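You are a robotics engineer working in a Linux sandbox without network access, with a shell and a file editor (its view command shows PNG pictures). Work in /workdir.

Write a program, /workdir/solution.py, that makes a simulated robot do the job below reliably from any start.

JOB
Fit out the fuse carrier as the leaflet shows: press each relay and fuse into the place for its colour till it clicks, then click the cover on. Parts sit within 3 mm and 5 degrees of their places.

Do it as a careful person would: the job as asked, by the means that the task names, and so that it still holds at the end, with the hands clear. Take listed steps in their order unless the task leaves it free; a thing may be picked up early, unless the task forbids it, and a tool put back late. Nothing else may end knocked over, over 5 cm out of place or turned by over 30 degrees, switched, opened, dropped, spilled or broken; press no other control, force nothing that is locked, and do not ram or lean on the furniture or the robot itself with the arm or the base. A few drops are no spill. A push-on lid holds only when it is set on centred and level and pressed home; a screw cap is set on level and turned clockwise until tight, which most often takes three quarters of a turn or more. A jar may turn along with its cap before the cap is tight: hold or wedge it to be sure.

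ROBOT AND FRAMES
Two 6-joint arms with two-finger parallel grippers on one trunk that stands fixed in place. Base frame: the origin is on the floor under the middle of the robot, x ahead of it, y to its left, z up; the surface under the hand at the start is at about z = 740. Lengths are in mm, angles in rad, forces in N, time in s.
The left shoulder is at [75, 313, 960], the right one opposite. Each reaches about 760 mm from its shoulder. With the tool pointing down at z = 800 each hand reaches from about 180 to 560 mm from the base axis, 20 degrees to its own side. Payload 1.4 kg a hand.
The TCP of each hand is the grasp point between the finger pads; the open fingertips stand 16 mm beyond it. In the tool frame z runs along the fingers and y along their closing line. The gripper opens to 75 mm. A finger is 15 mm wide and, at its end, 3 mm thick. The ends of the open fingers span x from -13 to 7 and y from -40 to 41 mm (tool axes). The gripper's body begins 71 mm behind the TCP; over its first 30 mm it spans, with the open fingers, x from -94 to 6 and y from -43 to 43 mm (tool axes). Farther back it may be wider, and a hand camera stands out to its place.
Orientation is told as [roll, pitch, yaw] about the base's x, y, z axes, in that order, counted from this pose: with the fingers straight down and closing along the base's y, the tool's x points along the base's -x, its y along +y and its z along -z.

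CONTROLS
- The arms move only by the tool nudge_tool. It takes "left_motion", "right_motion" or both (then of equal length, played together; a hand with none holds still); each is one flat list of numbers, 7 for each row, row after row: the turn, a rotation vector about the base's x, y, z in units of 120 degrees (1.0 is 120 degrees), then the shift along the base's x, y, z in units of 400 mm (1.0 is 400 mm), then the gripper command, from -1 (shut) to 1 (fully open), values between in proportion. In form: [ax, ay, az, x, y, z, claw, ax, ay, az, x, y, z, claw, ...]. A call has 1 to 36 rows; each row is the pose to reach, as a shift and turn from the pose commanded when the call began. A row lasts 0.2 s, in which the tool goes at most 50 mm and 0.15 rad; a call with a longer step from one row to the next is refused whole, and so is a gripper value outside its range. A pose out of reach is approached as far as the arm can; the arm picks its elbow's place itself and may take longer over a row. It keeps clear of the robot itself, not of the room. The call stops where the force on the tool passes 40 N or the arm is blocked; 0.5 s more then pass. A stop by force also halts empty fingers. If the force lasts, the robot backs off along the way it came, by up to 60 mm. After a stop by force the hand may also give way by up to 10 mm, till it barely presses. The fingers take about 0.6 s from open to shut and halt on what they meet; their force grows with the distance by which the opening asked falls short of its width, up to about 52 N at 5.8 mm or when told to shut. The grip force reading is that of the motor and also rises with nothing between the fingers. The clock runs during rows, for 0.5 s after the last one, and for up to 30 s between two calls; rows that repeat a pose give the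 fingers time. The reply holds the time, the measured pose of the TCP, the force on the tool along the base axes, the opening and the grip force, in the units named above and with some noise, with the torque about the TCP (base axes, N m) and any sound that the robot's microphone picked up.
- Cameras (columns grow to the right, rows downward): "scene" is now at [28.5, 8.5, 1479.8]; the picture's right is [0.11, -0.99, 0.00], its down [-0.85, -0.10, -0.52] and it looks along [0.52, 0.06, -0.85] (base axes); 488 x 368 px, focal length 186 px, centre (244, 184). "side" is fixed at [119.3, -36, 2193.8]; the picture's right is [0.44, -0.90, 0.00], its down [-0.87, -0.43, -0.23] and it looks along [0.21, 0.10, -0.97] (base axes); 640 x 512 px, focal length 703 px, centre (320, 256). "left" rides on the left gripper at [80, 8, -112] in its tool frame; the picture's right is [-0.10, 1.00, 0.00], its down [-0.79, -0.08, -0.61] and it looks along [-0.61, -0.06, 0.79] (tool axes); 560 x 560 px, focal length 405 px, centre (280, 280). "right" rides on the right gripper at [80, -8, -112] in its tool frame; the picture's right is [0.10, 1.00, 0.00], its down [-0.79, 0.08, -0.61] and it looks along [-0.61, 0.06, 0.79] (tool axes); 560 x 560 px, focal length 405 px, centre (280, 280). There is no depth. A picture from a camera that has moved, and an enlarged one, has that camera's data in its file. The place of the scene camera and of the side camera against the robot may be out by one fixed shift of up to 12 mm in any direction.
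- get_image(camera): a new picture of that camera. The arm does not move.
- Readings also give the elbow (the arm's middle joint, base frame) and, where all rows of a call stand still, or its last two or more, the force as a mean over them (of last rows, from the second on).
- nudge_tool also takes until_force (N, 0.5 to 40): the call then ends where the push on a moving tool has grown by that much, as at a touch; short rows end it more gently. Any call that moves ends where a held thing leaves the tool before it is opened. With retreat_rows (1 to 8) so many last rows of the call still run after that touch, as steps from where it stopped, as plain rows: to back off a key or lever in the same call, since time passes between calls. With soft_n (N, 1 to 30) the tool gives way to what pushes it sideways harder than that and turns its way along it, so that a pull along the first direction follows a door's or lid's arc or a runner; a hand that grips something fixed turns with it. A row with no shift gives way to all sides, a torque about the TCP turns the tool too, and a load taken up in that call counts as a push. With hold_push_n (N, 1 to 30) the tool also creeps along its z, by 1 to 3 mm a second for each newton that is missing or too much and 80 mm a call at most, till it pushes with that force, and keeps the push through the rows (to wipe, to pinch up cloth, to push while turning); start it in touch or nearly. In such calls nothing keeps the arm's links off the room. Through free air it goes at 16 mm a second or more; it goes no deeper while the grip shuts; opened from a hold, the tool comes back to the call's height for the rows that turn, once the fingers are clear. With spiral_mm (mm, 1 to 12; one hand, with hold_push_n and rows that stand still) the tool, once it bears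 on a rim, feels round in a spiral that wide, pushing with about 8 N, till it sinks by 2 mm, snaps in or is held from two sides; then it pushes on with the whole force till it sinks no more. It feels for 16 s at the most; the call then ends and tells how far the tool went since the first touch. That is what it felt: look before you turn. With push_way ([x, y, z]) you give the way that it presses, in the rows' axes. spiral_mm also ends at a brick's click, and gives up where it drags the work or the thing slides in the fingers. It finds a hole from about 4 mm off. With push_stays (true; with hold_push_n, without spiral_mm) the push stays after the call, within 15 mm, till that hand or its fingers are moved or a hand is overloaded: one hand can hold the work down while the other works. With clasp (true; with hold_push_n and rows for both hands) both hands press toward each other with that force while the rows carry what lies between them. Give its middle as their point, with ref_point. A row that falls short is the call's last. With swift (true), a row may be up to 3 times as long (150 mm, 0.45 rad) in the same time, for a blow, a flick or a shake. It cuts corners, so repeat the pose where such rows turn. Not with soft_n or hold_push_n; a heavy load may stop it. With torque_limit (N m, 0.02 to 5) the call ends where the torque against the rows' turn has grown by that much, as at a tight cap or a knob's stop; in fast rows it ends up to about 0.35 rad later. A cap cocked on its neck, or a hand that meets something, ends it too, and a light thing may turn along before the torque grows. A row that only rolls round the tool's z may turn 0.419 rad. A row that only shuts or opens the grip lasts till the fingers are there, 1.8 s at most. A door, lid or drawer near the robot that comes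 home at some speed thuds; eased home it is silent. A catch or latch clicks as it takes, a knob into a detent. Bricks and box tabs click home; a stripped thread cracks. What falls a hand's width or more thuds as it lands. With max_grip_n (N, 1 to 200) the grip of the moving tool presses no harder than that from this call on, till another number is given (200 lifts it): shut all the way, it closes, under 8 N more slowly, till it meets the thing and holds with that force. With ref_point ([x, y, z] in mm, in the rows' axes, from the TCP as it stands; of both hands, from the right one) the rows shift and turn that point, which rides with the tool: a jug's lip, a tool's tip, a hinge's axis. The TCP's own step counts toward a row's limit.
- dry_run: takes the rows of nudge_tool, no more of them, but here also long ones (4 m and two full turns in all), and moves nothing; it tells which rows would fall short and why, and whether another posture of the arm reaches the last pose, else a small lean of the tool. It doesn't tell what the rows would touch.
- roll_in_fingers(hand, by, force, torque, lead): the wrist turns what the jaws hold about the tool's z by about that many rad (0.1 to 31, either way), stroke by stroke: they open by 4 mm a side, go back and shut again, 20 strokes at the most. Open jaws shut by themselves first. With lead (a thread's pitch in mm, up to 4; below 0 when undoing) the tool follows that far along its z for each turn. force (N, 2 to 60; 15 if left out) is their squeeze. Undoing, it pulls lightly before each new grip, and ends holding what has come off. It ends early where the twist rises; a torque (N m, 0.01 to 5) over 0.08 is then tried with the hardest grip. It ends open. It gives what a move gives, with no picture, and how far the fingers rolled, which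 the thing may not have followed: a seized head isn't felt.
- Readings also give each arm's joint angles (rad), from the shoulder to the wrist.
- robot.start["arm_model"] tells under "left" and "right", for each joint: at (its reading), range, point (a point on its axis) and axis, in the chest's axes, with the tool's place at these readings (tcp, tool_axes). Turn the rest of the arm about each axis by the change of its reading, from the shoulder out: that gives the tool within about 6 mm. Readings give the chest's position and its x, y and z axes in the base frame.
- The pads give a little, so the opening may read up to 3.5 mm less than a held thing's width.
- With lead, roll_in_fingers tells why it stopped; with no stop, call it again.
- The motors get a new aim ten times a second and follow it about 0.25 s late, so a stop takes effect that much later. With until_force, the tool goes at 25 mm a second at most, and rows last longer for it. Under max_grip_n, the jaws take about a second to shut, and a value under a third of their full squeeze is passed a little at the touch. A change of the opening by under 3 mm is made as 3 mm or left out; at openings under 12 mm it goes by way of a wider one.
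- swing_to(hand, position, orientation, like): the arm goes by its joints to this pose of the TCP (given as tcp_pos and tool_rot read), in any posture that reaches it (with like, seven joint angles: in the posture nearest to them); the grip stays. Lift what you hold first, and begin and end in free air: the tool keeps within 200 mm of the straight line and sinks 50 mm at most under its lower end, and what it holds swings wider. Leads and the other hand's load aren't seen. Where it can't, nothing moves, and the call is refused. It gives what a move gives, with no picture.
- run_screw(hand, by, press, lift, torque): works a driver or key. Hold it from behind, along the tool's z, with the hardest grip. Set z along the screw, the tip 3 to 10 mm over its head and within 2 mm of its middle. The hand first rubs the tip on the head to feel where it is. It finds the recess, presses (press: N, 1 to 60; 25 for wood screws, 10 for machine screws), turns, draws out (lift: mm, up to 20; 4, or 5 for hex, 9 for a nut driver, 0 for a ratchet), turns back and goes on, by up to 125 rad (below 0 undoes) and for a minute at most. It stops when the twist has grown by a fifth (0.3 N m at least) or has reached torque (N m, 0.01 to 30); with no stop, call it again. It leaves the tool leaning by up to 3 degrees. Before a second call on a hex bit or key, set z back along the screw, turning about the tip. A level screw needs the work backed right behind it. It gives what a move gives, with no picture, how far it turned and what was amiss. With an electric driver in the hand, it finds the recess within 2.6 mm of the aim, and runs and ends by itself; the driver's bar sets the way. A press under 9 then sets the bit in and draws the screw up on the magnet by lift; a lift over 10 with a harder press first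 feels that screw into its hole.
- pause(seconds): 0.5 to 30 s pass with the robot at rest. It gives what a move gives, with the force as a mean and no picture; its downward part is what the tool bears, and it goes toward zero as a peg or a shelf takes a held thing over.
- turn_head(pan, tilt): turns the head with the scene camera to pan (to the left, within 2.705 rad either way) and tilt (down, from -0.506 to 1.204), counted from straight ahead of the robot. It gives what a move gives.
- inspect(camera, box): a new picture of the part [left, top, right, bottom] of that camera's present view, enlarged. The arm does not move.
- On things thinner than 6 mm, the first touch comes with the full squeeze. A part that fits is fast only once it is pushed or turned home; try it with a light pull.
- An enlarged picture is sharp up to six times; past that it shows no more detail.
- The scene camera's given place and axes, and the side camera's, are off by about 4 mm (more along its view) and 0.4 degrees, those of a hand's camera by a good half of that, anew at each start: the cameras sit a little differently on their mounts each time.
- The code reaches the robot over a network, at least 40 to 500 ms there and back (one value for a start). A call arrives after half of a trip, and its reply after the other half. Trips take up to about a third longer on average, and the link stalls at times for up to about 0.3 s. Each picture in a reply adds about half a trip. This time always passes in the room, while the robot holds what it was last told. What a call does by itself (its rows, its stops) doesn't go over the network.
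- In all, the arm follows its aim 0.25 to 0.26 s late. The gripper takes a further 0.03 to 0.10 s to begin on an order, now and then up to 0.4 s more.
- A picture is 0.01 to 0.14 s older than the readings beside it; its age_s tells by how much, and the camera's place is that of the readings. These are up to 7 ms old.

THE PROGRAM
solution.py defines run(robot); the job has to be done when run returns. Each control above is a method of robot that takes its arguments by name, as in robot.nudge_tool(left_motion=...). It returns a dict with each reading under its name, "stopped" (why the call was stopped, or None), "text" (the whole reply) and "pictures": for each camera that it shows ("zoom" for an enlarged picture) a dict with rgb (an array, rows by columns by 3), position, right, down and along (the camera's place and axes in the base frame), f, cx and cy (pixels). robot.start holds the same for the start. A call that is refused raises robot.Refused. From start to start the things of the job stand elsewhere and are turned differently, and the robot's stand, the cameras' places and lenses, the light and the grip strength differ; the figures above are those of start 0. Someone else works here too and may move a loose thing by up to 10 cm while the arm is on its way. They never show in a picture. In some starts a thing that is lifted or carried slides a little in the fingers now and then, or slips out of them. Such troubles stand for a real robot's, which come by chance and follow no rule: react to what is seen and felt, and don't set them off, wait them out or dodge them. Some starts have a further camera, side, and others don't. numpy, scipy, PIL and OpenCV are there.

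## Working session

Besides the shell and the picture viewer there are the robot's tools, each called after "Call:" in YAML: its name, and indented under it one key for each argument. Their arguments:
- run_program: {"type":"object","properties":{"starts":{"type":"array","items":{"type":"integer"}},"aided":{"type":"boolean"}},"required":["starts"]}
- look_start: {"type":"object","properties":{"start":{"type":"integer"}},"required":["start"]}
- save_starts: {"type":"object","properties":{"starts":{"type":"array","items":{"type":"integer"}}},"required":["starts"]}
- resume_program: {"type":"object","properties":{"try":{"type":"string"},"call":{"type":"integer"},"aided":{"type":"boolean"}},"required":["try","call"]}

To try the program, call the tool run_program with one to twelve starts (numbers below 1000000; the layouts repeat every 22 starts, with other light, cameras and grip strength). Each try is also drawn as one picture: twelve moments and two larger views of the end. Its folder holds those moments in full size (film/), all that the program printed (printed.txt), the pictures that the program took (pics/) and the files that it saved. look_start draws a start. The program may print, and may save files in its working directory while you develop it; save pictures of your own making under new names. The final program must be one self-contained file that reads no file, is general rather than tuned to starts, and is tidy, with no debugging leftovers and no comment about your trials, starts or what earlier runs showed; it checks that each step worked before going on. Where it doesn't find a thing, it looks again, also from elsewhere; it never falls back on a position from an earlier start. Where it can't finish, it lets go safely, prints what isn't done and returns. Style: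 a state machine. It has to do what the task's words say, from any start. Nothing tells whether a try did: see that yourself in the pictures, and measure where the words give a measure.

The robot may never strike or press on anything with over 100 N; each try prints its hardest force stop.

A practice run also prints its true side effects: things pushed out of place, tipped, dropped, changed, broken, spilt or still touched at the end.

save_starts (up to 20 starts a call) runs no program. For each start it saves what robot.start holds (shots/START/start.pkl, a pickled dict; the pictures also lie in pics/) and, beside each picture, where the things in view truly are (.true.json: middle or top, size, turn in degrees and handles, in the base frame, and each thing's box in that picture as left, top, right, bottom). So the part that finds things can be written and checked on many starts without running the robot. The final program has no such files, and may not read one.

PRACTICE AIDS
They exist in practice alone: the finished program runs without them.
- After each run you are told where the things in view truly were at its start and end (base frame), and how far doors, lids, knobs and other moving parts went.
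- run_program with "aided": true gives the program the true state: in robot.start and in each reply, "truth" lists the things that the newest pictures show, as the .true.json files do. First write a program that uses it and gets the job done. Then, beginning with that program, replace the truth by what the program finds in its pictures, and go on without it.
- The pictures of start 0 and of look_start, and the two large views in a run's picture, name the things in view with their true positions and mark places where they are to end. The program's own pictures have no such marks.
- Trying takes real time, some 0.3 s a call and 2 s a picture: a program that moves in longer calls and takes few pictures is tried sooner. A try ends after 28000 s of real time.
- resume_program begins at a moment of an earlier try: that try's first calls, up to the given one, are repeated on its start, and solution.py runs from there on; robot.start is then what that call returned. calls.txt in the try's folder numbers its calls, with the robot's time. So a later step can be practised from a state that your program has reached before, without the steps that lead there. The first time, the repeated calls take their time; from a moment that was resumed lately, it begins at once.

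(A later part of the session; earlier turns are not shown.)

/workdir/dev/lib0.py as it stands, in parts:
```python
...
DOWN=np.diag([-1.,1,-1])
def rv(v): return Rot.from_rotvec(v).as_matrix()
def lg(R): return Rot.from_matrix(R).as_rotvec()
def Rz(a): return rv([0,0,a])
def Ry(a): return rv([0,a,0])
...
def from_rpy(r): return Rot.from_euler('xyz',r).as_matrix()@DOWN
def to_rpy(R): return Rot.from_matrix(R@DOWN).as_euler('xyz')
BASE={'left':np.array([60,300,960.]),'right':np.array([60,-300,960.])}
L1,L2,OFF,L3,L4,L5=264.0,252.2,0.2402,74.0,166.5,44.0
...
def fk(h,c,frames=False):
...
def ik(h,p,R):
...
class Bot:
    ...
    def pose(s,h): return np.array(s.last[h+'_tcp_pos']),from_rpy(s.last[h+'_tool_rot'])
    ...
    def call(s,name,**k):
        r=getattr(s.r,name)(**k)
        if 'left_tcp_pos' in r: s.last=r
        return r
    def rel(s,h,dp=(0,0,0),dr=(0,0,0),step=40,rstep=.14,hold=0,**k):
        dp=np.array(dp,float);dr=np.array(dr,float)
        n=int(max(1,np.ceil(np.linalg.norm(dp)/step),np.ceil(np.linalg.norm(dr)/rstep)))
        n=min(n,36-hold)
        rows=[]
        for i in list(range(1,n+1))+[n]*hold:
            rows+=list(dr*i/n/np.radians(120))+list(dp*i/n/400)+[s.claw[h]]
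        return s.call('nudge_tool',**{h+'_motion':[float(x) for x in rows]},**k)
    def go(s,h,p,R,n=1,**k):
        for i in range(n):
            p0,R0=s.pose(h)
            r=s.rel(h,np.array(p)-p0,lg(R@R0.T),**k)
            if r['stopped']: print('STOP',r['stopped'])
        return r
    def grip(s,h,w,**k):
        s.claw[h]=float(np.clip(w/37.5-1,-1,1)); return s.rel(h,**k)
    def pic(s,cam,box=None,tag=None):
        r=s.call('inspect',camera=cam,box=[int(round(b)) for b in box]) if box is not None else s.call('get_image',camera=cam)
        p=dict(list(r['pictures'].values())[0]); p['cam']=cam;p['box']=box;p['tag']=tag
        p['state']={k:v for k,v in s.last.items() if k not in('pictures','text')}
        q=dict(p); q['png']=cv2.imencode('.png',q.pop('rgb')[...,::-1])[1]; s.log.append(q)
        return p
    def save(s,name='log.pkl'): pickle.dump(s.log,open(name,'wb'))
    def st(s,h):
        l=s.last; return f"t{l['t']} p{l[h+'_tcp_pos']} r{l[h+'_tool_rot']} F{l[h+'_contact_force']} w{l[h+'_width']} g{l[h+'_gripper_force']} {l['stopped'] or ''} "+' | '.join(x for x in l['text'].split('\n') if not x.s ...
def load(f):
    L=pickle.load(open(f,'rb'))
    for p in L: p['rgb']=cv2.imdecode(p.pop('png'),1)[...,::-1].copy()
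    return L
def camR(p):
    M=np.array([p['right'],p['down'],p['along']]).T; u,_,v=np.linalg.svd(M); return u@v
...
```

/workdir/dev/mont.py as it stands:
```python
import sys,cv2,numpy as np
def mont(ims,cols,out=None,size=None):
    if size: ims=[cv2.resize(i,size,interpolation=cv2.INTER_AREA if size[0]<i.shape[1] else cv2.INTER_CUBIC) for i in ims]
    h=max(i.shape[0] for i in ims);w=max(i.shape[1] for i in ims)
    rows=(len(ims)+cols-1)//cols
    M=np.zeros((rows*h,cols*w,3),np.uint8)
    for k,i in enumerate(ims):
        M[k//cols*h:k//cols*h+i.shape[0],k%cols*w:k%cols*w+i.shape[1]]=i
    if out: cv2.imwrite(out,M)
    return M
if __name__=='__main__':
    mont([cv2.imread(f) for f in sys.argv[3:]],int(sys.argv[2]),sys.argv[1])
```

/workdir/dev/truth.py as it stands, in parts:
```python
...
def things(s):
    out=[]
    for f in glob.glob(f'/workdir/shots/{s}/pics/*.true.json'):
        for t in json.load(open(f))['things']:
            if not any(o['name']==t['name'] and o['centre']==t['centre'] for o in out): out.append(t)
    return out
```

View /workdir/v/m1.png

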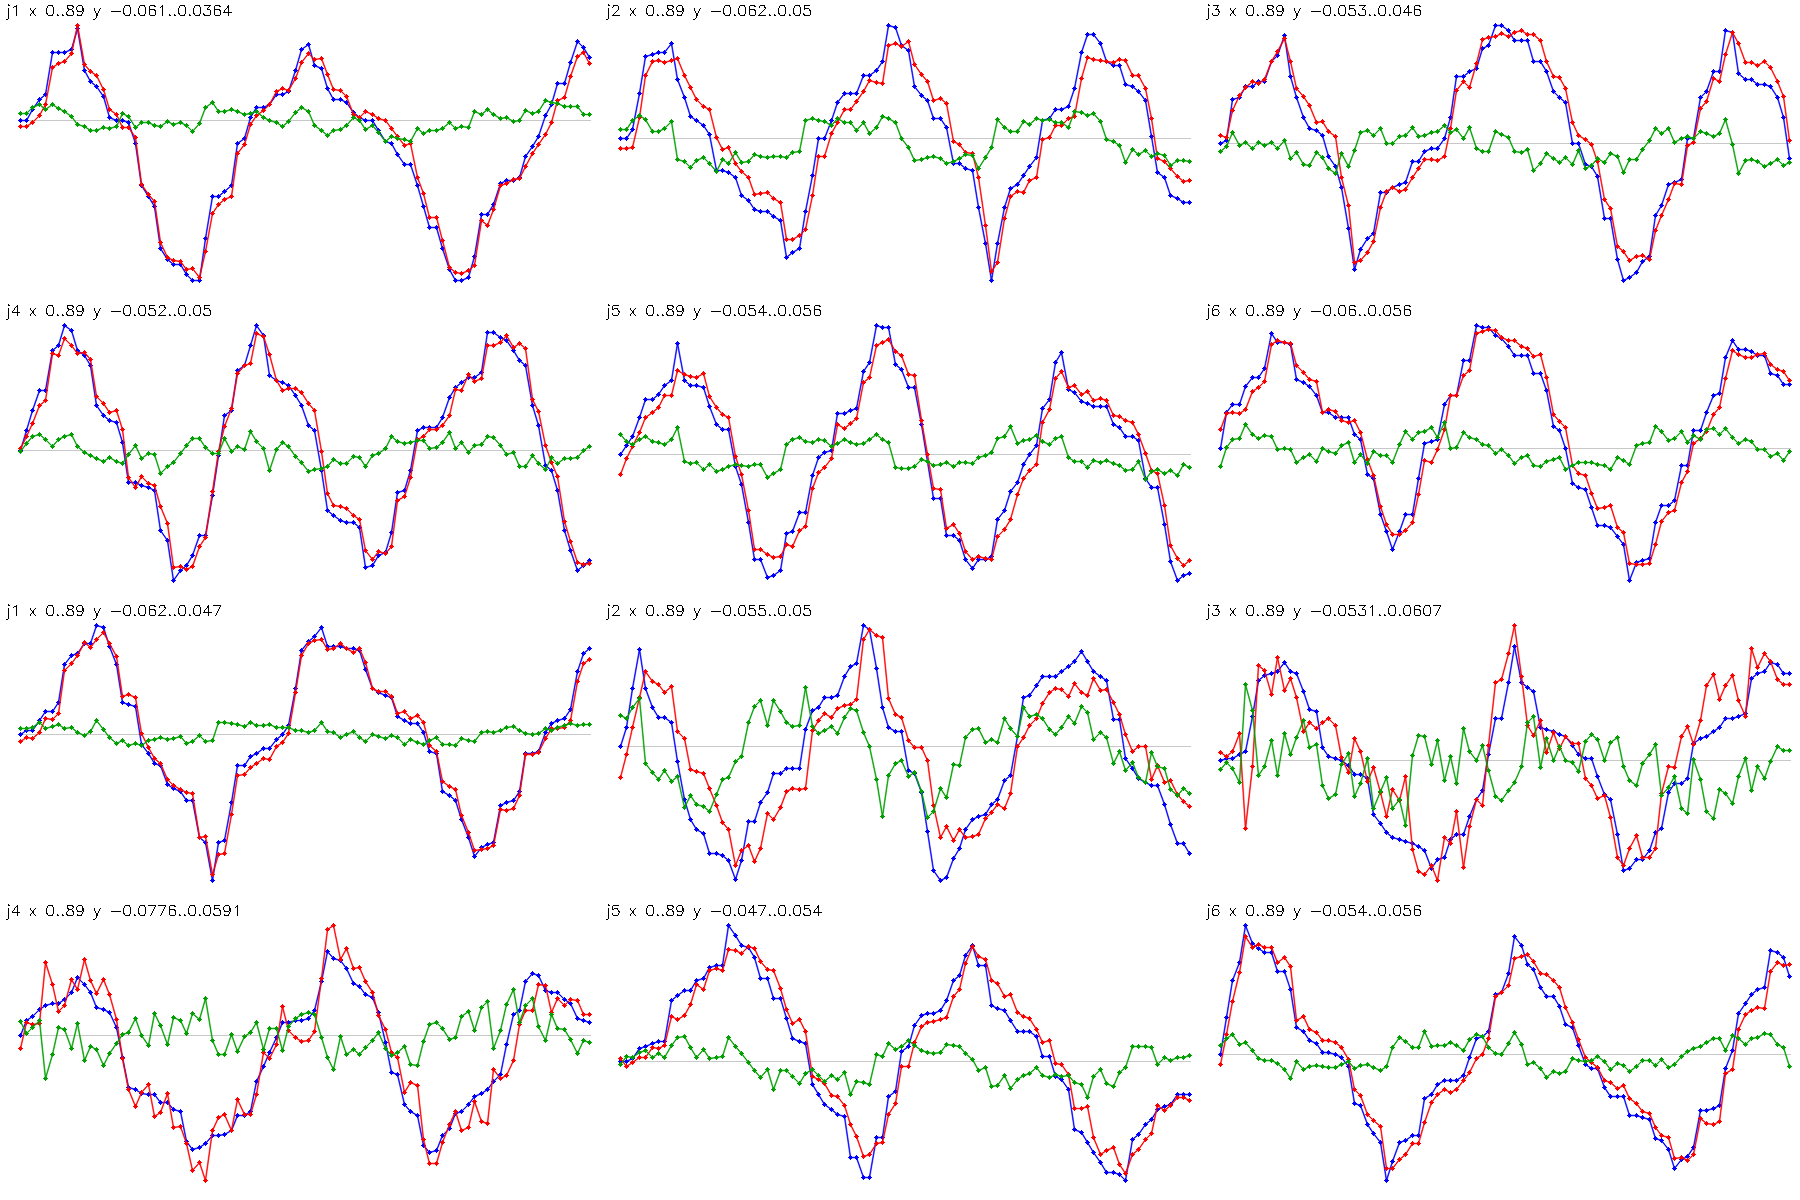

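View /workdir/v/m2.png

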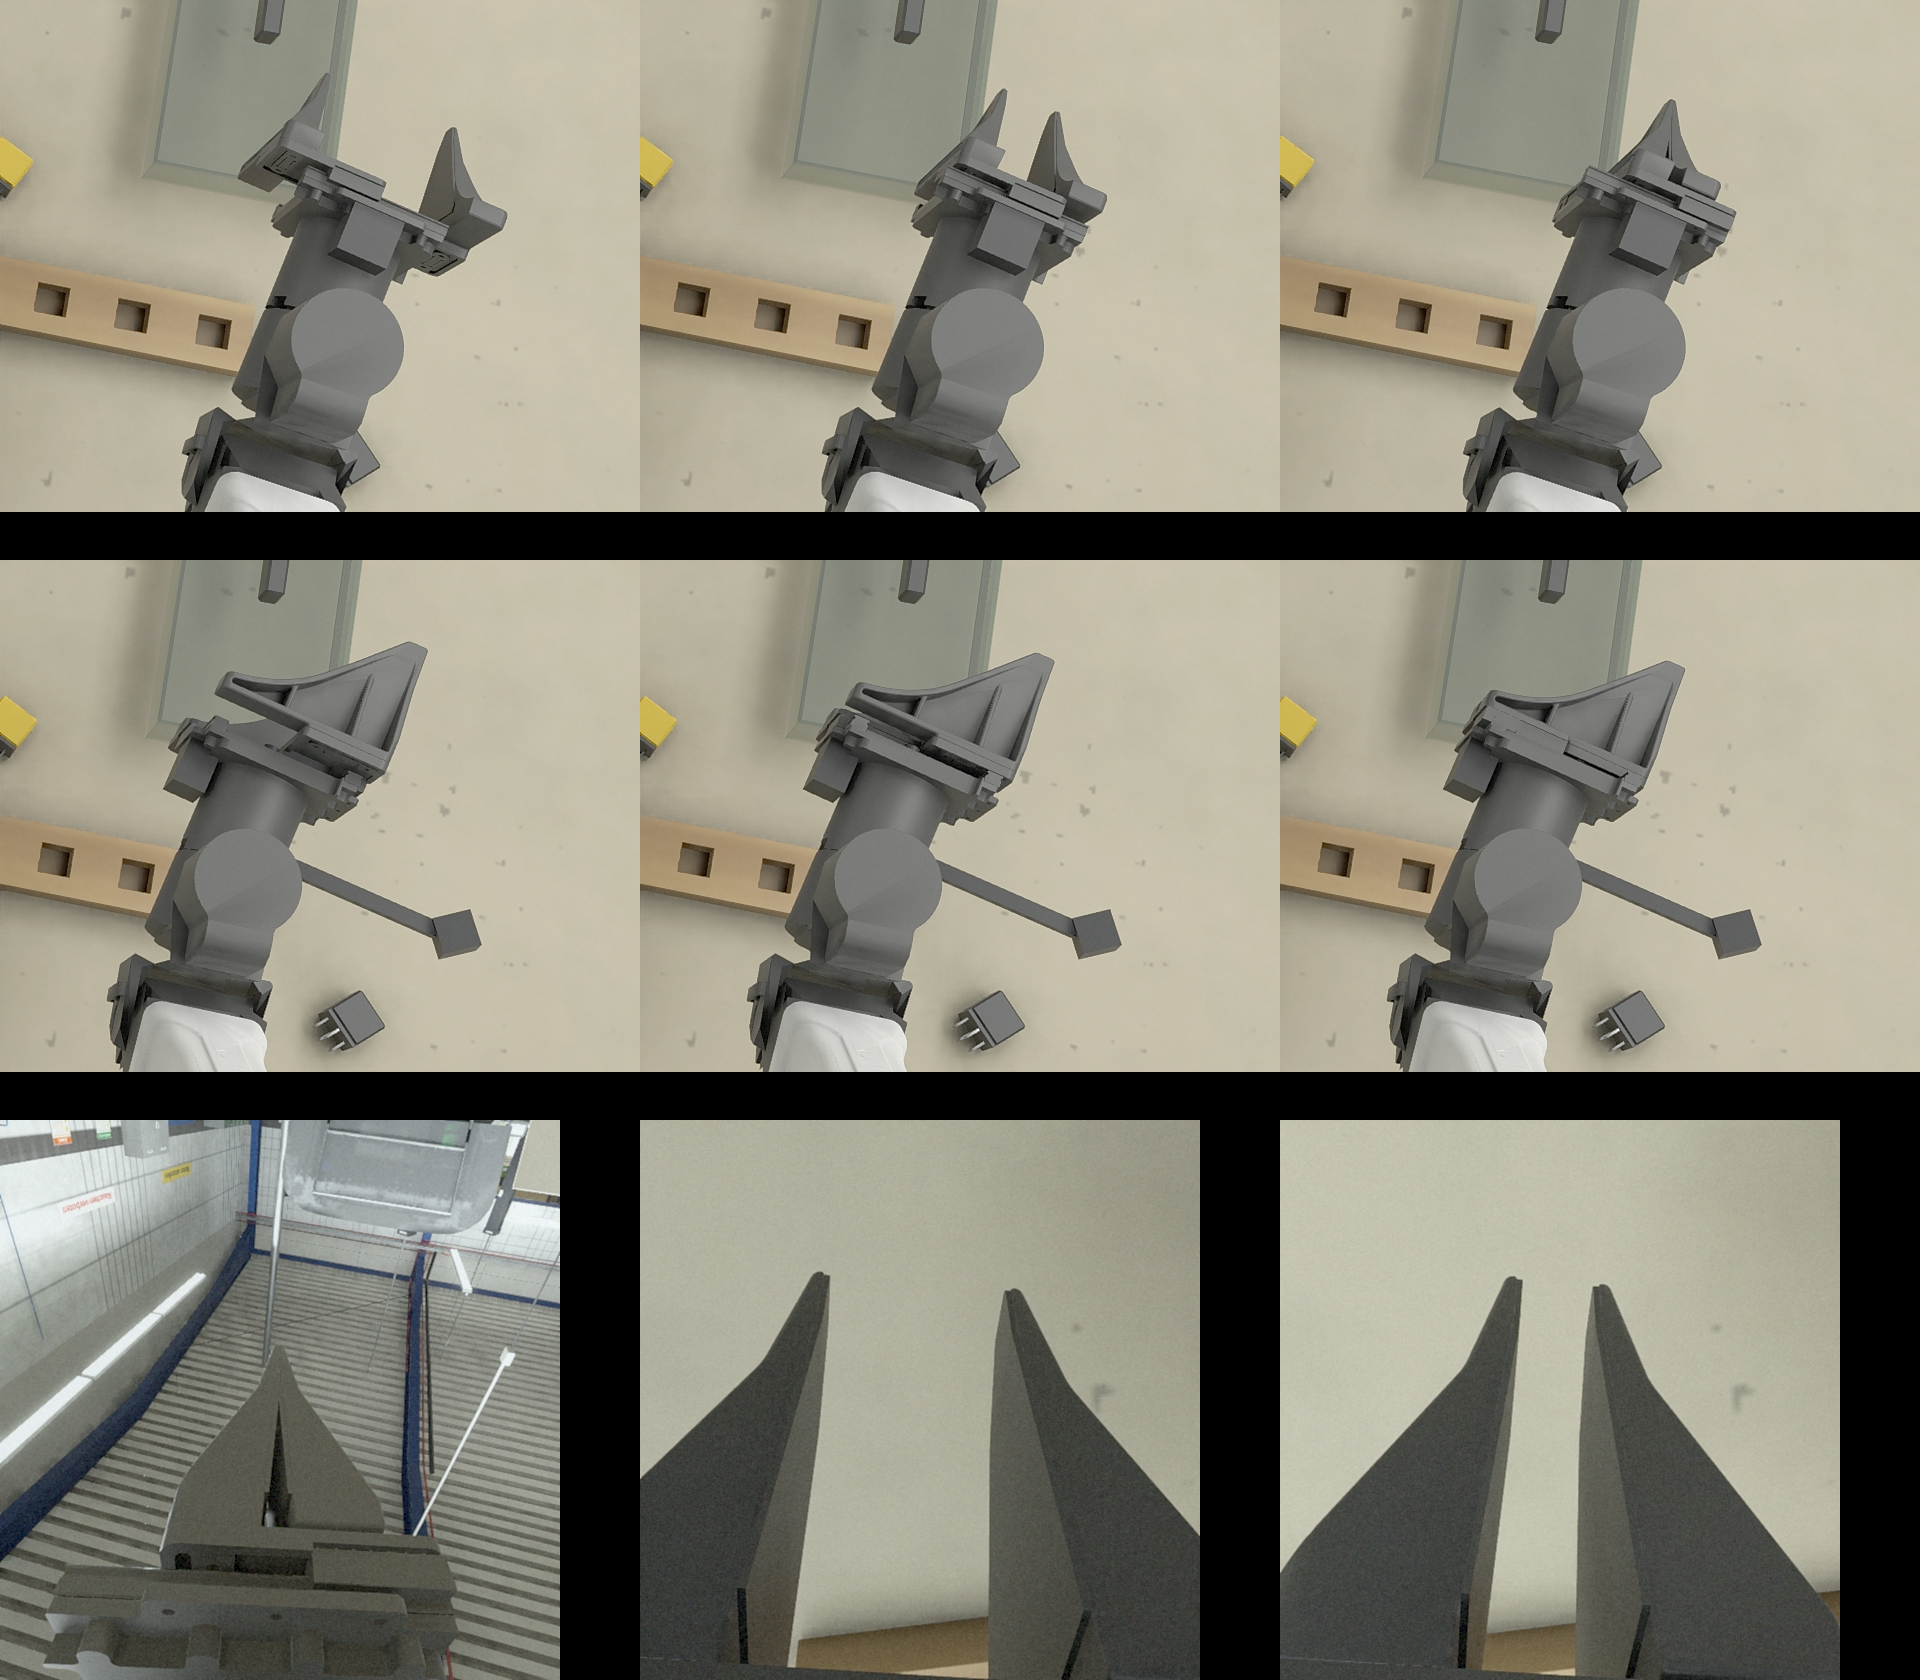

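```bash
cd /workdir
cat > solution.py <<'E'
import sys; sys.path.insert(0,'/workdir/dev')
from lib0 import *
np.set_printoptions(precision=3,suppress=True,linewidth=200)
def run(robot):
    f=open('log.txt','w')
    def P(*a): print(*a,file=f,flush=True)
    b=Bot(robot)
    b.go('right',[280,-300,950],DOWN)
    X=np.array([390,0,900.])
    e=np.radians(25); az=np.radians(40)
    zB=Rz(az)@[np.cos(e),0,-np.sin(e)]; zA=Rz(az)@[-np.sin(e),0,-np.cos(e)]
    RA=np.array([-zB,np.cross(zA,-zB),zA]).T
    b.grip('left',29); b.grip('right',22)
    P(ik('left',X-zA*12,RA)); b.go('left',X-zA*12,RA,2); P(b.st('left'))
    for s in (1,-1):
        RB=np.array([np.cross(s*zA,zB),s*zA,zB]).T
        P(ik('right',X-zB*12,RB))
        b.go('right',X-zB*70,RB,2); P(b.st('right'))
        for d in (20,30,40,45,50,55,60,70,80,100,120):
            r=b.call('dry_run',right_motion=[0,0,0]+[float(x) for x in zB*d/400]+[b.claw['right']]); P(d,r['text'])
        b.pic('left');b.pic('right');b.pic('scene',[190,130,350,250])
        b.go('right',[280,-300,950],DOWN)
    b.go('left',[250,450,950],DOWN)
    h='right'; D=[]
    b.grip(h,0)
    for p,R in (([300,-250,775],DOWN),([560,-420,775],Rz(.4)@Ry(-.4)@DOWN)):
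        b.go(h,np.array(p)+[0,0,60],R)
        r=b.call('swing_to',hand=h,position=list(map(float,p)),orientation=list(map(float,to_rpy(R))))
        p=np.array(p,float)
        for d in [[0,0,-8]]*5+[[8,0,0],[-8,0,0],[-8,0,0],[8,0,0],[0,8,0],[0,8,0],[0,-16,0],[0,-16,0],[0,16,0],[0,0,-8],[0,0,-8]]:
            b.rel(h,d,hold=3); p=p+d; P(b.st(h)); D.append((ik(h,p,R),ik(h,*b.pose(h)),b.last[h+'_contact_force'],b.last[h+'_ft_torque']))
        b.rel(h,[0,0,140])
    pickle.dump(D,open('k.pkl','wb'))
    b.save()
E
```

```text
(no output)
```

Call:
run_program:
  starts: [0]
  aided: true

```text
start 0: the program ran to its end; ended at 94 s after 79 calls; force stops 0; side effects: none; picture: runs/007_start0/film.png
truly, at the start (base frame, mm): blade fuse middle [445.0, 295.0, 751.0], turned 104.0 degrees; blade fuse middle [477.0, 526.0, 744.0], turned 159.0 degrees; blade fuse middle [332.0, 5.0, 744.0], turned 164.0 degrees; blade fuse middle [349.0, 92.0, 744.0], turned -167.0 degrees; blade fuse middle [269.0, 159.0, 744.0], turned -129.0 degrees; blade fuse middle [545.0, 375.0, 744.0], turned -118.0 degrees; blade fuse middle [594.0, 163.0, 744.0], turned 179.0 degrees; blade fuse middle [502.0, 310.0, 750.0], turned 17.0 degrees; relay middle [464.0, -360.0, 752.0], turned 56.0 degrees; relay middle [549.0, -68.0, 752.0], turned 77.0 degrees; relay middle [381.0, -81.0, 752.0], turned -24.0 degrees; relay middle [617.0, 99.0, 752.0], turned 123.0 degrees; fuse cover middle [733.0, -187.0, 773.0], turned 15.0 degrees; fuse rack middle [380.0, 396.0, 750.0], turned -76.0 degrees; relay rack middle [487.0, -164.0, 750.0], turned -76.0 degrees
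truly, at the end (base frame, mm): blade fuse middle [445.0, 295.0, 751.0], turned 104.0 degrees; blade fuse middle [477.0, 526.0, 744.0], turned 159.0 degrees; blade fuse middle [332.0, 5.0, 744.0], turned 164.0 degrees; blade fuse middle [349.0, 92.0, 744.0], turned -167.0 degrees; blade fuse middle [269.0, 159.0, 744.0], turned -129.0 degrees; blade fuse middle [545.0, 375.0, 744.0], turned -118.0 degrees; blade fuse middle [594.0, 163.0, 744.0], turned 179.0 degrees; blade fuse middle [502.0, 310.0, 750.0], turned 17.0 degrees; relay middle [464.0, -360.0, 752.0], turned 56.0 degrees; relay middle [549.0, -68.0, 752.0], turned 77.0 degrees; relay middle [381.0, -81.0, 752.0], turned -24.0 degrees; relay middle [617.0, 99.0, 752.0], turned 123.0 degrees; fuse cover middle [733.0, -187.0, 773.0], turned 15.0 degrees; fuse rack middle [380.0, 396.0, 750.0], turned -76.0 degrees; relay rack middle [487.0, -164.0, 750.0], turned -76.0 degrees
```

```bash
cd /workdir/dev; head -28 ../runs/007_start0/log.txt | cut -c1-230; python3 - <<'E'
from lib0 import *; from plot import plot; from mont import mont
np.set_printoptions(precision=4,suppress=True,linewidth=200)
L=load('../runs/007_start0/log.pkl')
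mont([(255*(p['rgb'][...,::-1]/255.)**.6).astype(np.uint8) for p in L],3,'../v/m2.png',(420,400))
def tau(c,F,T):
    p,R,pts,ax=fk('right',c,True); return np.array([a@(np.cross((p-q)/1000,F)+T) for q,a in zip(pts,ax)])
D=pickle.load(open('../runs/007_start0/k.pkl','rb'))
E=np.array([d[0]-d[1] for d in D]);T=np.array([-tau(d[1],d[2],d[3]) for d in D])
for j in range(6):
    a=np.polyfit(E[:,j],T[:,j],1); print(j,a,np.std(np.polyval(a,E[:,j])-T[:,j]),E[:,j].std())
D=pickle.load(open('../runs/006_start0/fric.pkl','rb'))
E=np.array([d[0]-d[1] for d in D]);T=np.array([-tau(d[1],d[3],d[4]) for d in D])
for j in range(6):
    a=np.polyfit(E[:,j],T[:,j],1); print(j,a,np.std(np.polyval(a,E[:,j])-T[:,j]),E[:,j].std())
# rounding test
for S,(p,R) in zip((D[:90],D[90:]),(([300,-250,830],DOWN),([560,-60,850],Rz(.1)@Ry(-.4)@DOWN))):
  for nd in (2,3,4,9):
    pp=np.array(p,float);RR=R.copy();c=ik('right',pp,RR);C=[]
    for d in S:
        (p0,R0),(p1,R1)=fk('right',c),fk('right',d[0]);c=d[0]
        pp=pp+np.round((p1-p0)/400,nd)*400;RR=rv(np.round(lg(R1@R0.T)/np.radians(120),nd)*np.radians(120))@RR; k=ik('right',pp,RR);C.append(k if k is not None else c)
    print(nd,np.median(abs(np.diff(np.array(C)-np.array([d[1] for d in S]),axis=0)),0))
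E
```

```text
[-0.495  0.957  0.838  1.517 -0.404 -1.158]
t8.6 p[392.2, 2.9, 907.5] r[0.011, 0.438, 0.705] F[1.9, -0.2, 1.0] w28.5 g0.1  
[ 0.912  0.24   2.549 -0.773 -0.194 -1.479]
t13.8 p[340.7, -39.9, 928.1] r[-1.134, 0.0, 2.267] F[-1.0, -0.6, 0.3] w22.0 g0.1  
20 every row is in reach
30 every row is in reach
40 every row is in reach
45 every row is in reach
50 every row is in reach
55 every row is in reach
60 every row is in reach
70 every row is in reach
80 every row is in reach
100 every row is in reach
120 every row is in reach
[ 0.606  0.226  2.572 -0.79   0.084  1.532]
t25.3 p[341.3, -40.0, 930.5] r[1.138, 0.002, -0.869] F[-1.1, -1.0, -0.3] w22.0 g0.1  
20 every row is in reach
30 every row is in reach
40 every row is in reach
45 every row is in reach
50 every row is in reach
55 every row is in reach
60 every row is in reach
70 every row is in reach
80 every row is in reach
100 every row is in reach
120 every row is in reach
0 [36.4481  0.156 ] 0.22499279675544848 0.007167722476456115
1 [78.1314 -0.0799] 0.9586901913395931 0.02078737660127407
2 [65.6751  0.2739] 0.43155796824519127 0.013734763791023692
3 [10.416  -0.0338] 0.2468121381987977 0.04072643057277819
4 [10.2006  0.0067] 0.11771918839780723 0.016063749450068276
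5 [ 7.6021 -0.0063] 0.03689732289712344 0.009814475548677898
0 [12.6777  0.024 ] 0.2153695270816237 0.0033868693393840944
1 [ 5.7261 -0.0216] 0.37117069056299573 0.011171415868468896
2 [-2.6544 -0.0144] 0.5139538339217181 0.00910183782618195
3 [10.774   0.0079] 0.43035497927886157 0.007305255319709659
4 [3.0922 0.0109] 0.09102039718449553 0.005896317908493744
5 [2.8294 0.0004] 0.03877779624518329 0.00545668705862402
2 [0.0035 0.0043 0.0064 0.0039 0.0036 0.0029]
3 [0.0014 0.0019 0.0026 0.0022 0.0016 0.0026]
4 [0.0013 0.0017 0.0023 0.0024 0.0014 0.0024]
9 [0.0013 0.0018 0.0023 0.0024 0.0014 0.0024]
2 [0.0018 0.0077 0.0158 0.0128 0.005  0.003 ]
3 [0.001  0.0048 0.0082 0.0072 0.0024 0.002 ]
4 [0.0011 0.0038 0.008  0.0072 0.0024 0.0019]
9 [0.001  0.0038 0.0079 0.0073 0.0025 0.0019]
```

View /workdir/v/m2.png

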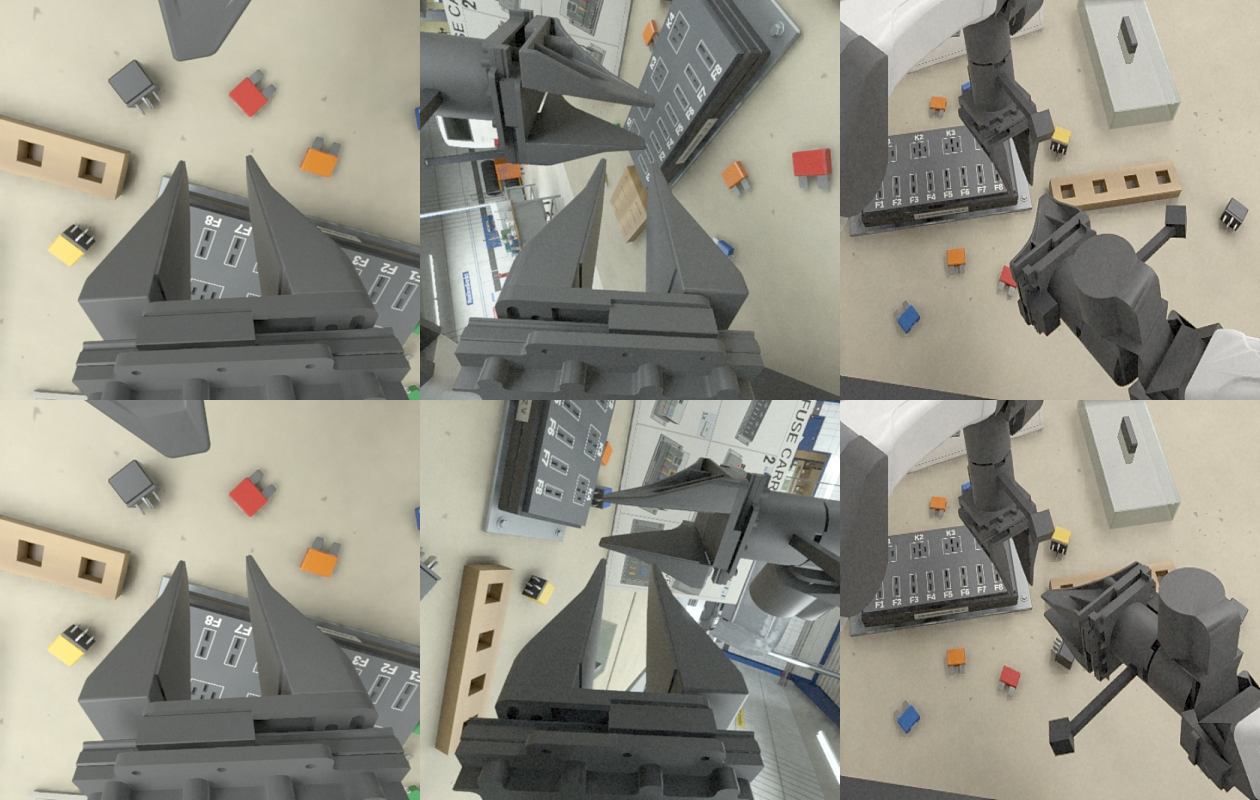

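```bash
cd /workdir
cd dev; cat > e4.py <<'E'
from car0 import *; from truth import things
np.set_printoptions(precision=2,suppress=True,linewidth=200)
def minlean(h,X,yaw,axis):
    best=99
    for s in (0,np.pi):
        for l in range(-30,60,3):
            R=Rz(yaw+axis*np.pi/2+s)@Ry(-np.radians(l))@DOWN; c=ik(h,X-R@[0,0,9],R)
            if c is not None and c[2]>OFF+.35 and abs(c[3])<1.48 and abs(c[5])<1.98 and abs(l)<abs(best): best=l
    return best
for s in range(22):
    T=things(s); fr=[t for t in T if t['name']=='fuse rack'][0]; yaw=np.radians(fr['yaw']+90); C=np.array(fr['centre'])+Rz(yaw)@[22,-273,40]
    o=[]
    for P in ([C+Rz(yaw)@[26.5,-56*(i-1.5),0] for i in range(4)],[C+Rz(yaw)@[-26.5,-28*(i-3.5),0] for i in range(8)]):
        for axis in (0,1): o.append([min((minlean(h,X,yaw,axis) for h in BASE),key=abs) for X in P])
    cv=[t for t in T if t['name']=='fuse cover'][0]
    print(s,C[:2].round(),'K30',o[0],'K24',o[1],'F9',max(o[2]),'cov',[min((minlean(h,C+[0,0,35],yaw,a) for h in BASE),key=abs) for a in (0,1)],'pick',[minlean('right',np.array(cv['centre'])+[0,0,27],np.radians(cv['yaw']+90),a) for a in (0,1)])
X={h:[] for h in BASE}
for s in range(40):
    d=pickle.load(open(f'../shots/{s}/start.pkl','rb'))
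    for h in BASE: X[h].append(d['pictures'][h]['rgb'][190:280,140:430,::-1])
from mont import mont
mont(X['left'][:12]+X['right'][:12],4,'../v/m1.png')
E
python3 e4.py
```

```text
0 [467. 136.] K30 [0, 0, 0, 9] K24 [0, 0, 0, 9] F9 0 cov [0, 0] pick [99, 51]
1 [513. -36.] K30 [15, 21, 15, 12] K24 [-18, -12, 0, 0] F9 9 cov [15, 0] pick [99, 27]
2 [470. 189.] K30 [0, 0, 0, 3] K24 [0, 0, 0, 0] F9 0 cov [0, 0] pick [99, 42]
3 [473. 124.] K30 [0, 0, 3, 12] K24 [0, 0, 0, 12] F9 3 cov [0, 0] pick [99, 39]
4 [492.  15.] K30 [6, 12, 18, 9] K24 [0, 12, -9, 0] F9 6 cov [12, 12] pick [27, 99]
5 [493. -46.] K30 [15, 18, 9, 0] K24 [-3, -12, 6, 0] F9 9 cov [9, 6] pick [12, 99]
6 [554. -81.] K30 [33, 27, 18, 12] K24 [45, 33, -15, 0] F9 24 cov [18, 21] pick [24, 99]
7 [533. -20.] K30 [15, 27, 21, 21] K24 [15, 27, 39, 51] F9 12 cov [21, 27] pick [99, 99]
8 [543. -51.] K30 [27, 27, 18, 12] K24 [45, 36, -18, 0] F9 18 cov [18, 24] pick [99, 27]
9 [498. -55.] K30 [18, 18, 9, 3] K24 [-6, -18, 6, 0] F9 6 cov [9, 6] pick [99, 24]
10 [568.  64.] K30 [21, 24, 30, 33] K24 [99, 99, 99, 54] F9 24 cov [24, -21] pick [99, 99]
11 [506.   9.] K30 [9, 15, 21, 15] K24 [6, 18, -12, 0] F9 9 cov [18, -6] pick [48, 54]
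12 [497. -93.] K30 [21, 12, 6, 0] K24 [-15, 12, 0, 0] F9 9 cov [3, 0] pick [54, 36]
13 [477. 129.] K30 [0, 0, 3, 12] K24 [0, 0, 0, 12] F9 3 cov [0, 0] pick [48, 99]
14 [ 501. -136.] K30 [18, 9, 0, 0] K24 [18, 6, 0, 0] F9 6 cov [0, 0] pick [0, 0]
15 [479. 174.] K30 [0, 0, 0, 6] K24 [0, 0, 0, 3] F9 0 cov [0, 0] pick [99, 51]
16 [542.  23.] K30 [18, 24, 30, 21] K24 [-12, -21, -27, -15] F9 18 cov [21, -12] pick [57, 99]
17 [ 471. -111.] K30 [12, 3, 0, 0] K24 [12, 0, 0, 0] F9 3 cov [0, 0] pick [3, 0]
18 [502. -15.] K30 [12, 18, 15, 9] K24 [0, -24, -3, 0] F9 9 cov [15, 15] pick [36, 99]
19 [476. 137.] K30 [0, 0, 3, 9] K24 [0, 0, 0, 9] F9 0 cov [0, 0] pick [99, 36]
20 [523.  56.] K30 [6, 12, 24, 24] K24 [-3, 15, 27, 39] F9 15 cov [15, 15] pick [45, 99]
21 [532. -29.] K30 [24, 27, 18, 12] K24 [45, 33, 21, 9] F9 15 cov [21, 21] pick [51, 99]
```

```bash
cd /workdir
mkdir -p src; cat > src/a_geometry.py <<'E'
"""Fit out a fuse carrier with two arms: relays, then fuses, then the cover.

The print on the carrier serves as the target on which both arms and the head
camera are calibrated. A part that lies on its side is picked up by one hand
and taken over from its top by the other, which sets it into its place under
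the eye of its own camera and presses it home.

Lengths are in mm and angles in rad. A pose is a 4 x 4 matrix.
"""
import itertools
from dataclasses import dataclass, field
from enum import Enum, auto

import cv2
import numpy as np
from scipy.optimize import least_squares
from scipy.spatial import ConvexHull
from scipy.spatial.distance import cdist
from scipy.spatial.transform import Rotation

# ---------------------------------------------------------------- geometry

EX, EY, EZ = np.eye(3)
DEG = np.pi / 180


def unit(v):
    return v / np.maximum(np.linalg.norm(v, axis=-1, keepdims=True), 1e-12)


def length(v):
    return np.linalg.norm(v, axis=-1)


def pose(rotation=np.eye(3), position=(0, 0, 0)):
    rotation, position = np.asarray(rotation), np.asarray(position)
    out = np.zeros(np.broadcast_shapes(rotation.shape[:-2], position.shape[:-1]) + (4, 4))
    out[..., :3, :3], out[..., :3, 3], out[..., 3, 3] = rotation, position, 1
    return out


def shift(position):
    return pose(position=position)


def turn(axis, angle):
    """The pose that is turned about coordinate axis 0, 1 or 2."""
    out = np.tile(np.eye(4), np.shape(angle) + (1, 1))
    a, b = (axis + 1) % 3, (axis + 2) % 3
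    out[..., a, a] = out[..., b, b] = np.cos(angle)
    out[..., b, a] = np.sin(angle)
    out[..., a, b] = -out[..., b, a]
    return out


def inverse(frame):
    back = np.swapaxes(frame[..., :3, :3], -1, -2)
    return pose(back, -(back @ frame[..., :3, 3:])[..., 0])


def place(frame, points):
    """Points given in a frame, as seen from outside of it."""
    points = np.asarray(points, float)
    offset = frame[..., :3, 3] if points.ndim == 1 else frame[..., None, :3, 3]
    return points @ np.swapaxes(frame[..., :3, :3], -1, -2) + offset


def from_twist(twist):
    """The pose for a shift and a rotation vector."""
    twist = np.asarray(twist, float)
    return pose(Rotation.from_rotvec(twist[..., 3:]).as_matrix(), twist[..., :3])


def to_twist(frame):
    return np.concatenate([frame[..., :3, 3], Rotation.from_matrix(frame[..., :3, :3]).as_rotvec()], -1)


def offset_between(start, end):
    """The shift and turn from one pose to another, in the outer axes."""
    return to_twist(pose(end[..., :3, :3] @ np.swapaxes(start[..., :3, :3], -1, -2),
                         end[..., :3, 3] - start[..., :3, 3]))


def moved(frame, offset):
    """A pose shifted and turned about its own origin, in the outer axes."""
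    step = from_twist(offset)
    return pose(step[..., :3, :3] @ frame[..., :3, :3], step[..., :3, 3] + frame[..., :3, 3])


def heading(direction):
    return np.arctan2(direction[..., 1], direction[..., 0])


def grid(*values):
    """All combinations of the given values, one array for each argument."""
    return [g.ravel() for g in np.meshgrid(*values, indexing="ij")]


def vectors(x=0.0, y=0.0, z=0.0):
    return np.stack(np.broadcast_arrays(x, y, z), -1).astype(float)


@dataclass
class Box:
    frame: np.ndarray
    half: np.ndarray

    @staticmethod
    def upright(frame, half_x, half_y, low, high):
        return Box(frame @ shift(EZ * (low + high) / 2), np.array([half_x, half_y, (high - low) / 2]))

    def corners(self):
        return place(self.frame, vectors(*grid((-1, 1), (-1, 1), (-1, 1))) * self.half)

    def distance(self, points):
        """Signed distance of points from the box."""
        excess = np.abs((points - self.frame[:3, 3]) @ self.frame[:3, :3]) - self.half
        return length(np.maximum(excess, 0)) + np.minimum(excess.max(-1), 0)

    def hides(self, points, eye):
        """Whether the box lies between the eye and each point."""
        back = inverse(self.frame)
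        origin = place(back, eye)
        ray = place(back, points) - origin + 1e-9
        a, b = (-self.half - origin) / ray, (self.half - origin) / ray
        enter, leave = np.minimum(a, b).max(-1), np.maximum(a, b).min(-1)
        return (enter < leave) & (enter < 1) & (leave > 0)


class Setback(Exception):
    """A step has not worked; the state machine decides how to go on."""


def trace(*words):  # DEV
    pass  # DEV
E
cat > src/b_kinematics.py <<'E'
# -------------------------------------------------------------- kinematics

UPPER_ARM, FOREARM, ELBOW_BEND = 264.0, 252.2, 0.2402
SHOULDER_OUT, WRIST = 20.0, 74.0
WRIST_TO_TCP = np.array([44.0, 0.0, 166.5])
STIFFNESS = np.array([80, 80, 80, 10, 10, 10]) * 1000.0   # N mm / rad
JOINT_LOW = np.array([-2.0, -1.0, ELBOW_BEND + 0.12, -1.52, -1.45, -2.03])
JOINT_HIGH = np.array([2.0, 2.0, 2.85, 1.52, 1.45, 2.03])
POINTING_DOWN = turn(1, np.pi)


def link_frames(base, joints):
    """The frames at the six joints and, last, at the TCP."""
    q = np.moveaxis(np.asarray(joints), -1, 0)
    steps = [shift(base) @ turn(2, q[0]),
             shift(EX * SHOULDER_OUT) @ turn(1, q[1]),
             shift(EZ * UPPER_ARM) @ turn(1, q[2] - ELBOW_BEND),
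             shift(EZ * FOREARM) @ turn(1, q[3] + ELBOW_BEND),
             shift(EZ * WRIST) @ turn(0, -q[4]),
             turn(2, q[5]),
             shift(WRIST_TO_TCP)]
    return list(itertools.accumulate(steps, np.matmul))


def forward(base, joints):
    return link_frames(base, joints)[-1]


def solve_joints(base, tool):
    """Joint angles for tool poses; the elbow lies below its range where a pose is too far."""
    wrist = place(tool, -WRIST_TO_TCP) - base
    azimuth = heading(wrist)
    local = turn(2, -azimuth) @ tool
    pitch = np.arctan2(local[..., 0, 2], local[..., 2, 2]) % (2 * np.pi)
    sway = np.arcsin(np.clip(local[..., 1, 2], -1, 1))
    roll = heading((turn(0, sway) @ turn(1, -pitch) @ local)[..., :3, 0])
    out = length(wrist[..., :2]) - SHOULDER_OUT - WRIST * np.sin(pitch)
    up = wrist[..., 2] - WRIST * np.cos(pitch)
    cosine = (out ** 2 + up ** 2 - UPPER_ARM ** 2 - FOREARM ** 2) / (2 * UPPER_ARM * FOREARM)
    bend = np.arccos(np.clip(cosine, -1, 1)) - np.maximum(cosine - 1, 0)
    shoulder = np.arctan2(out, up) - np.arctan2(FOREARM * np.sin(bend), UPPER_ARM + FOREARM * np.cos(bend))
    elbow = bend + ELBOW_BEND
    return np.stack([azimuth, shoulder, elbow, pitch - shoulder - elbow, sway, roll], -1)


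def joint_room(joints):
    """How far the nearest joint is from the end of its range."""
    return np.minimum(joints - JOINT_LOW, JOINT_HIGH - joints).min(-1)


def jacobian(base, joints, point):
    """Shift of a point on the tool and turn of the tool for each joint, 6 x 6."""
    frames = np.array(link_frames(base, joints)[:6])
    axes = np.einsum("nij,nj->ni", frames[:, :3, :3], [EZ, EY, EY, EY, -EX, EZ])
    return np.vstack([np.cross(axes, point - frames[:, :3, 3]).T, axes.T])


def gravity_load(base, joints):
    """Rough torque of the arm's own weight on each joint, as a share of its usual most."""
    frames = link_frames(base, joints)
    masses = [(1.2, 1, 132.0), (1.0, 2, 126.0), (0.45, 3, 37.0), (0.4, 4, 0.0), (0.6, 5, 70.0)]
    loads = []
    for joint, (axis, most) in enumerate(zip([EZ, EY, EY, EY, -EX, EZ], [1, 1100, 600, 150, 50, 1])):
        lever = sum(mass * (place(frames[link], EZ * along) - frames[joint][..., :3, 3])
                    for mass, link, along in masses if link >= joint)
        loads.append((np.cross(lever, -EZ) * (frames[joint][..., :3, :3] @ axis)).sum(-1) / most)
    return np.stack(loads, -1)
E
cat > build.py <<'E'
"""build.py [exp.py] : concatenates src into solution.py (final if no argument) and dev/full.py"""
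import glob,sys,re
src='\n\n'.join(open(f).read() for f in sorted(glob.glob('/workdir/src/*.py')))
open('/workdir/dev/full.py','w').write(src)
if len(sys.argv)>1 and sys.argv[1]=='lib': sys.exit()
if len(sys.argv)>1:
    src+='\n\n'+open('/workdir/dev/harness.py').read()+'\n\n'+''.join(open(f).read() for f in sys.argv[1:])
else:
    src=''.join(l for l in src.splitlines(True) if not l.rstrip().endswith('# DEV') and not l.lstrip().startswith('trace('))
    src=re.sub(r'\n{4,}','\n\n\n',src)
compile(src,'solution.py','exec')
open('/workdir/solution.py','w').write(src)
E
cd dev; python3 - <<'E'
from lib0 import *; from mont import mont
np.set_printoptions(precision=2,suppress=True,linewidth=200)
def tips(g):
    out=[]
    for x0,x1 in ((150,215),(355,425)):
        r=cv2.resize(g[190:270,x0:x1],None,fx=4,fy=4,interpolation=cv2.INTER_CUBIC); lo,hi=np.percentile(r,[5,70])
        n,l=cv2.connectedComponents((r<(lo+hi)/2).astype(np.uint8)); k=np.bincount(l[-1])[1:].argmax()+1; m=l==k
        w=m.sum(1); y=np.argmax(w>=12)
        if not (20<w[y+16]<48 and w[y+40]<75 and np.percentile(r[max(y-30,0):y-6+(y<8)*7],3)>.75*hi): return None
        out.append([x0+(np.nonzero(m[y+8:y+24])[1].mean()+.5)/4,190+y/4])
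    return np.array(out)
for h in BASE:
    A=[]
    for s in range(40):
        d=pickle.load(open(f'../shots/{s}/start.pkl','rb'));p=d['pictures'][h]
        try: t=tips(p['rgb'].mean(-1).astype(np.float32))
        except Exception: continue
        if t is None: continue
        R=from_rpy(d[h+'_tool_rot']); r=np.c_[(t-280)/p['f'],[1,1]]@(R.T@camR(p)).T
        k=np.linalg.lstsq(np.c_[-r[0],r[1]],[0,78,0],rcond=None); c=(r[0]*k[0][0]+r[1]*k[0][1])/2+[80,8 if h=='left' else -8,-112]
        A.append(np.r_[c,np.sqrt(k[1]),p['f']])
    A=np.array(A);print(h,len(A),A.mean(0),A.std(0)); print(A[:5])
    print(np.round(np.mean([lg(from_rpy(d[h+'_tool_rot']).T@camR(d['pictures'][h])) for d in [pickle.load(open(f'../shots/{s}/start.pkl','rb')) for s in range(40)]],0),4).tolist(),np.mean([from_rpy(d[h+'_tool_rot']).T@(d['pictures'][h]['position']-d[h+'_tcp_pos']) for d in [pickle.load(open(f'../shots/{s}/start.pkl','rb')) for s in range(40)]],0))
E
```

```text
left 11 [  7.69   0.41  12.74   1.05 404.8 ] [3.41 0.99 3.43 2.08 0.  ]
[[  7.05   0.91  13.05   0.08 404.8 ]
 [ 13.88  -0.77   7.69   6.96 404.8 ]
 [  5.65   0.37  15.64   0.01 404.8 ]
 [  8.23   0.45  12.4    0.33 404.8 ]
 [  6.5    0.93  15.01   0.   404.8 ]]
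[-0.4963, -0.5478, 1.6015] [  79.67    7.99 -111.99]
right 9 [  6.79  -0.88  14.65   0.17 404.8 ] [3.01 1.39 2.52 0.08 0.  ]
[[ 10.85  -0.76  11.09   0.16 404.8 ]
 [  6.03  -0.06  15.6    0.09 404.8 ]
 [  5.74   1.46  17.1    0.34 404.8 ]
 [  0.17  -2.75  18.73   0.19 404.8 ]
 [  6.92  -2.51  14.16   0.13 404.8 ]]
[-0.533, -0.4842, 1.4155] [  80.06   -7.71 -111.57]
```

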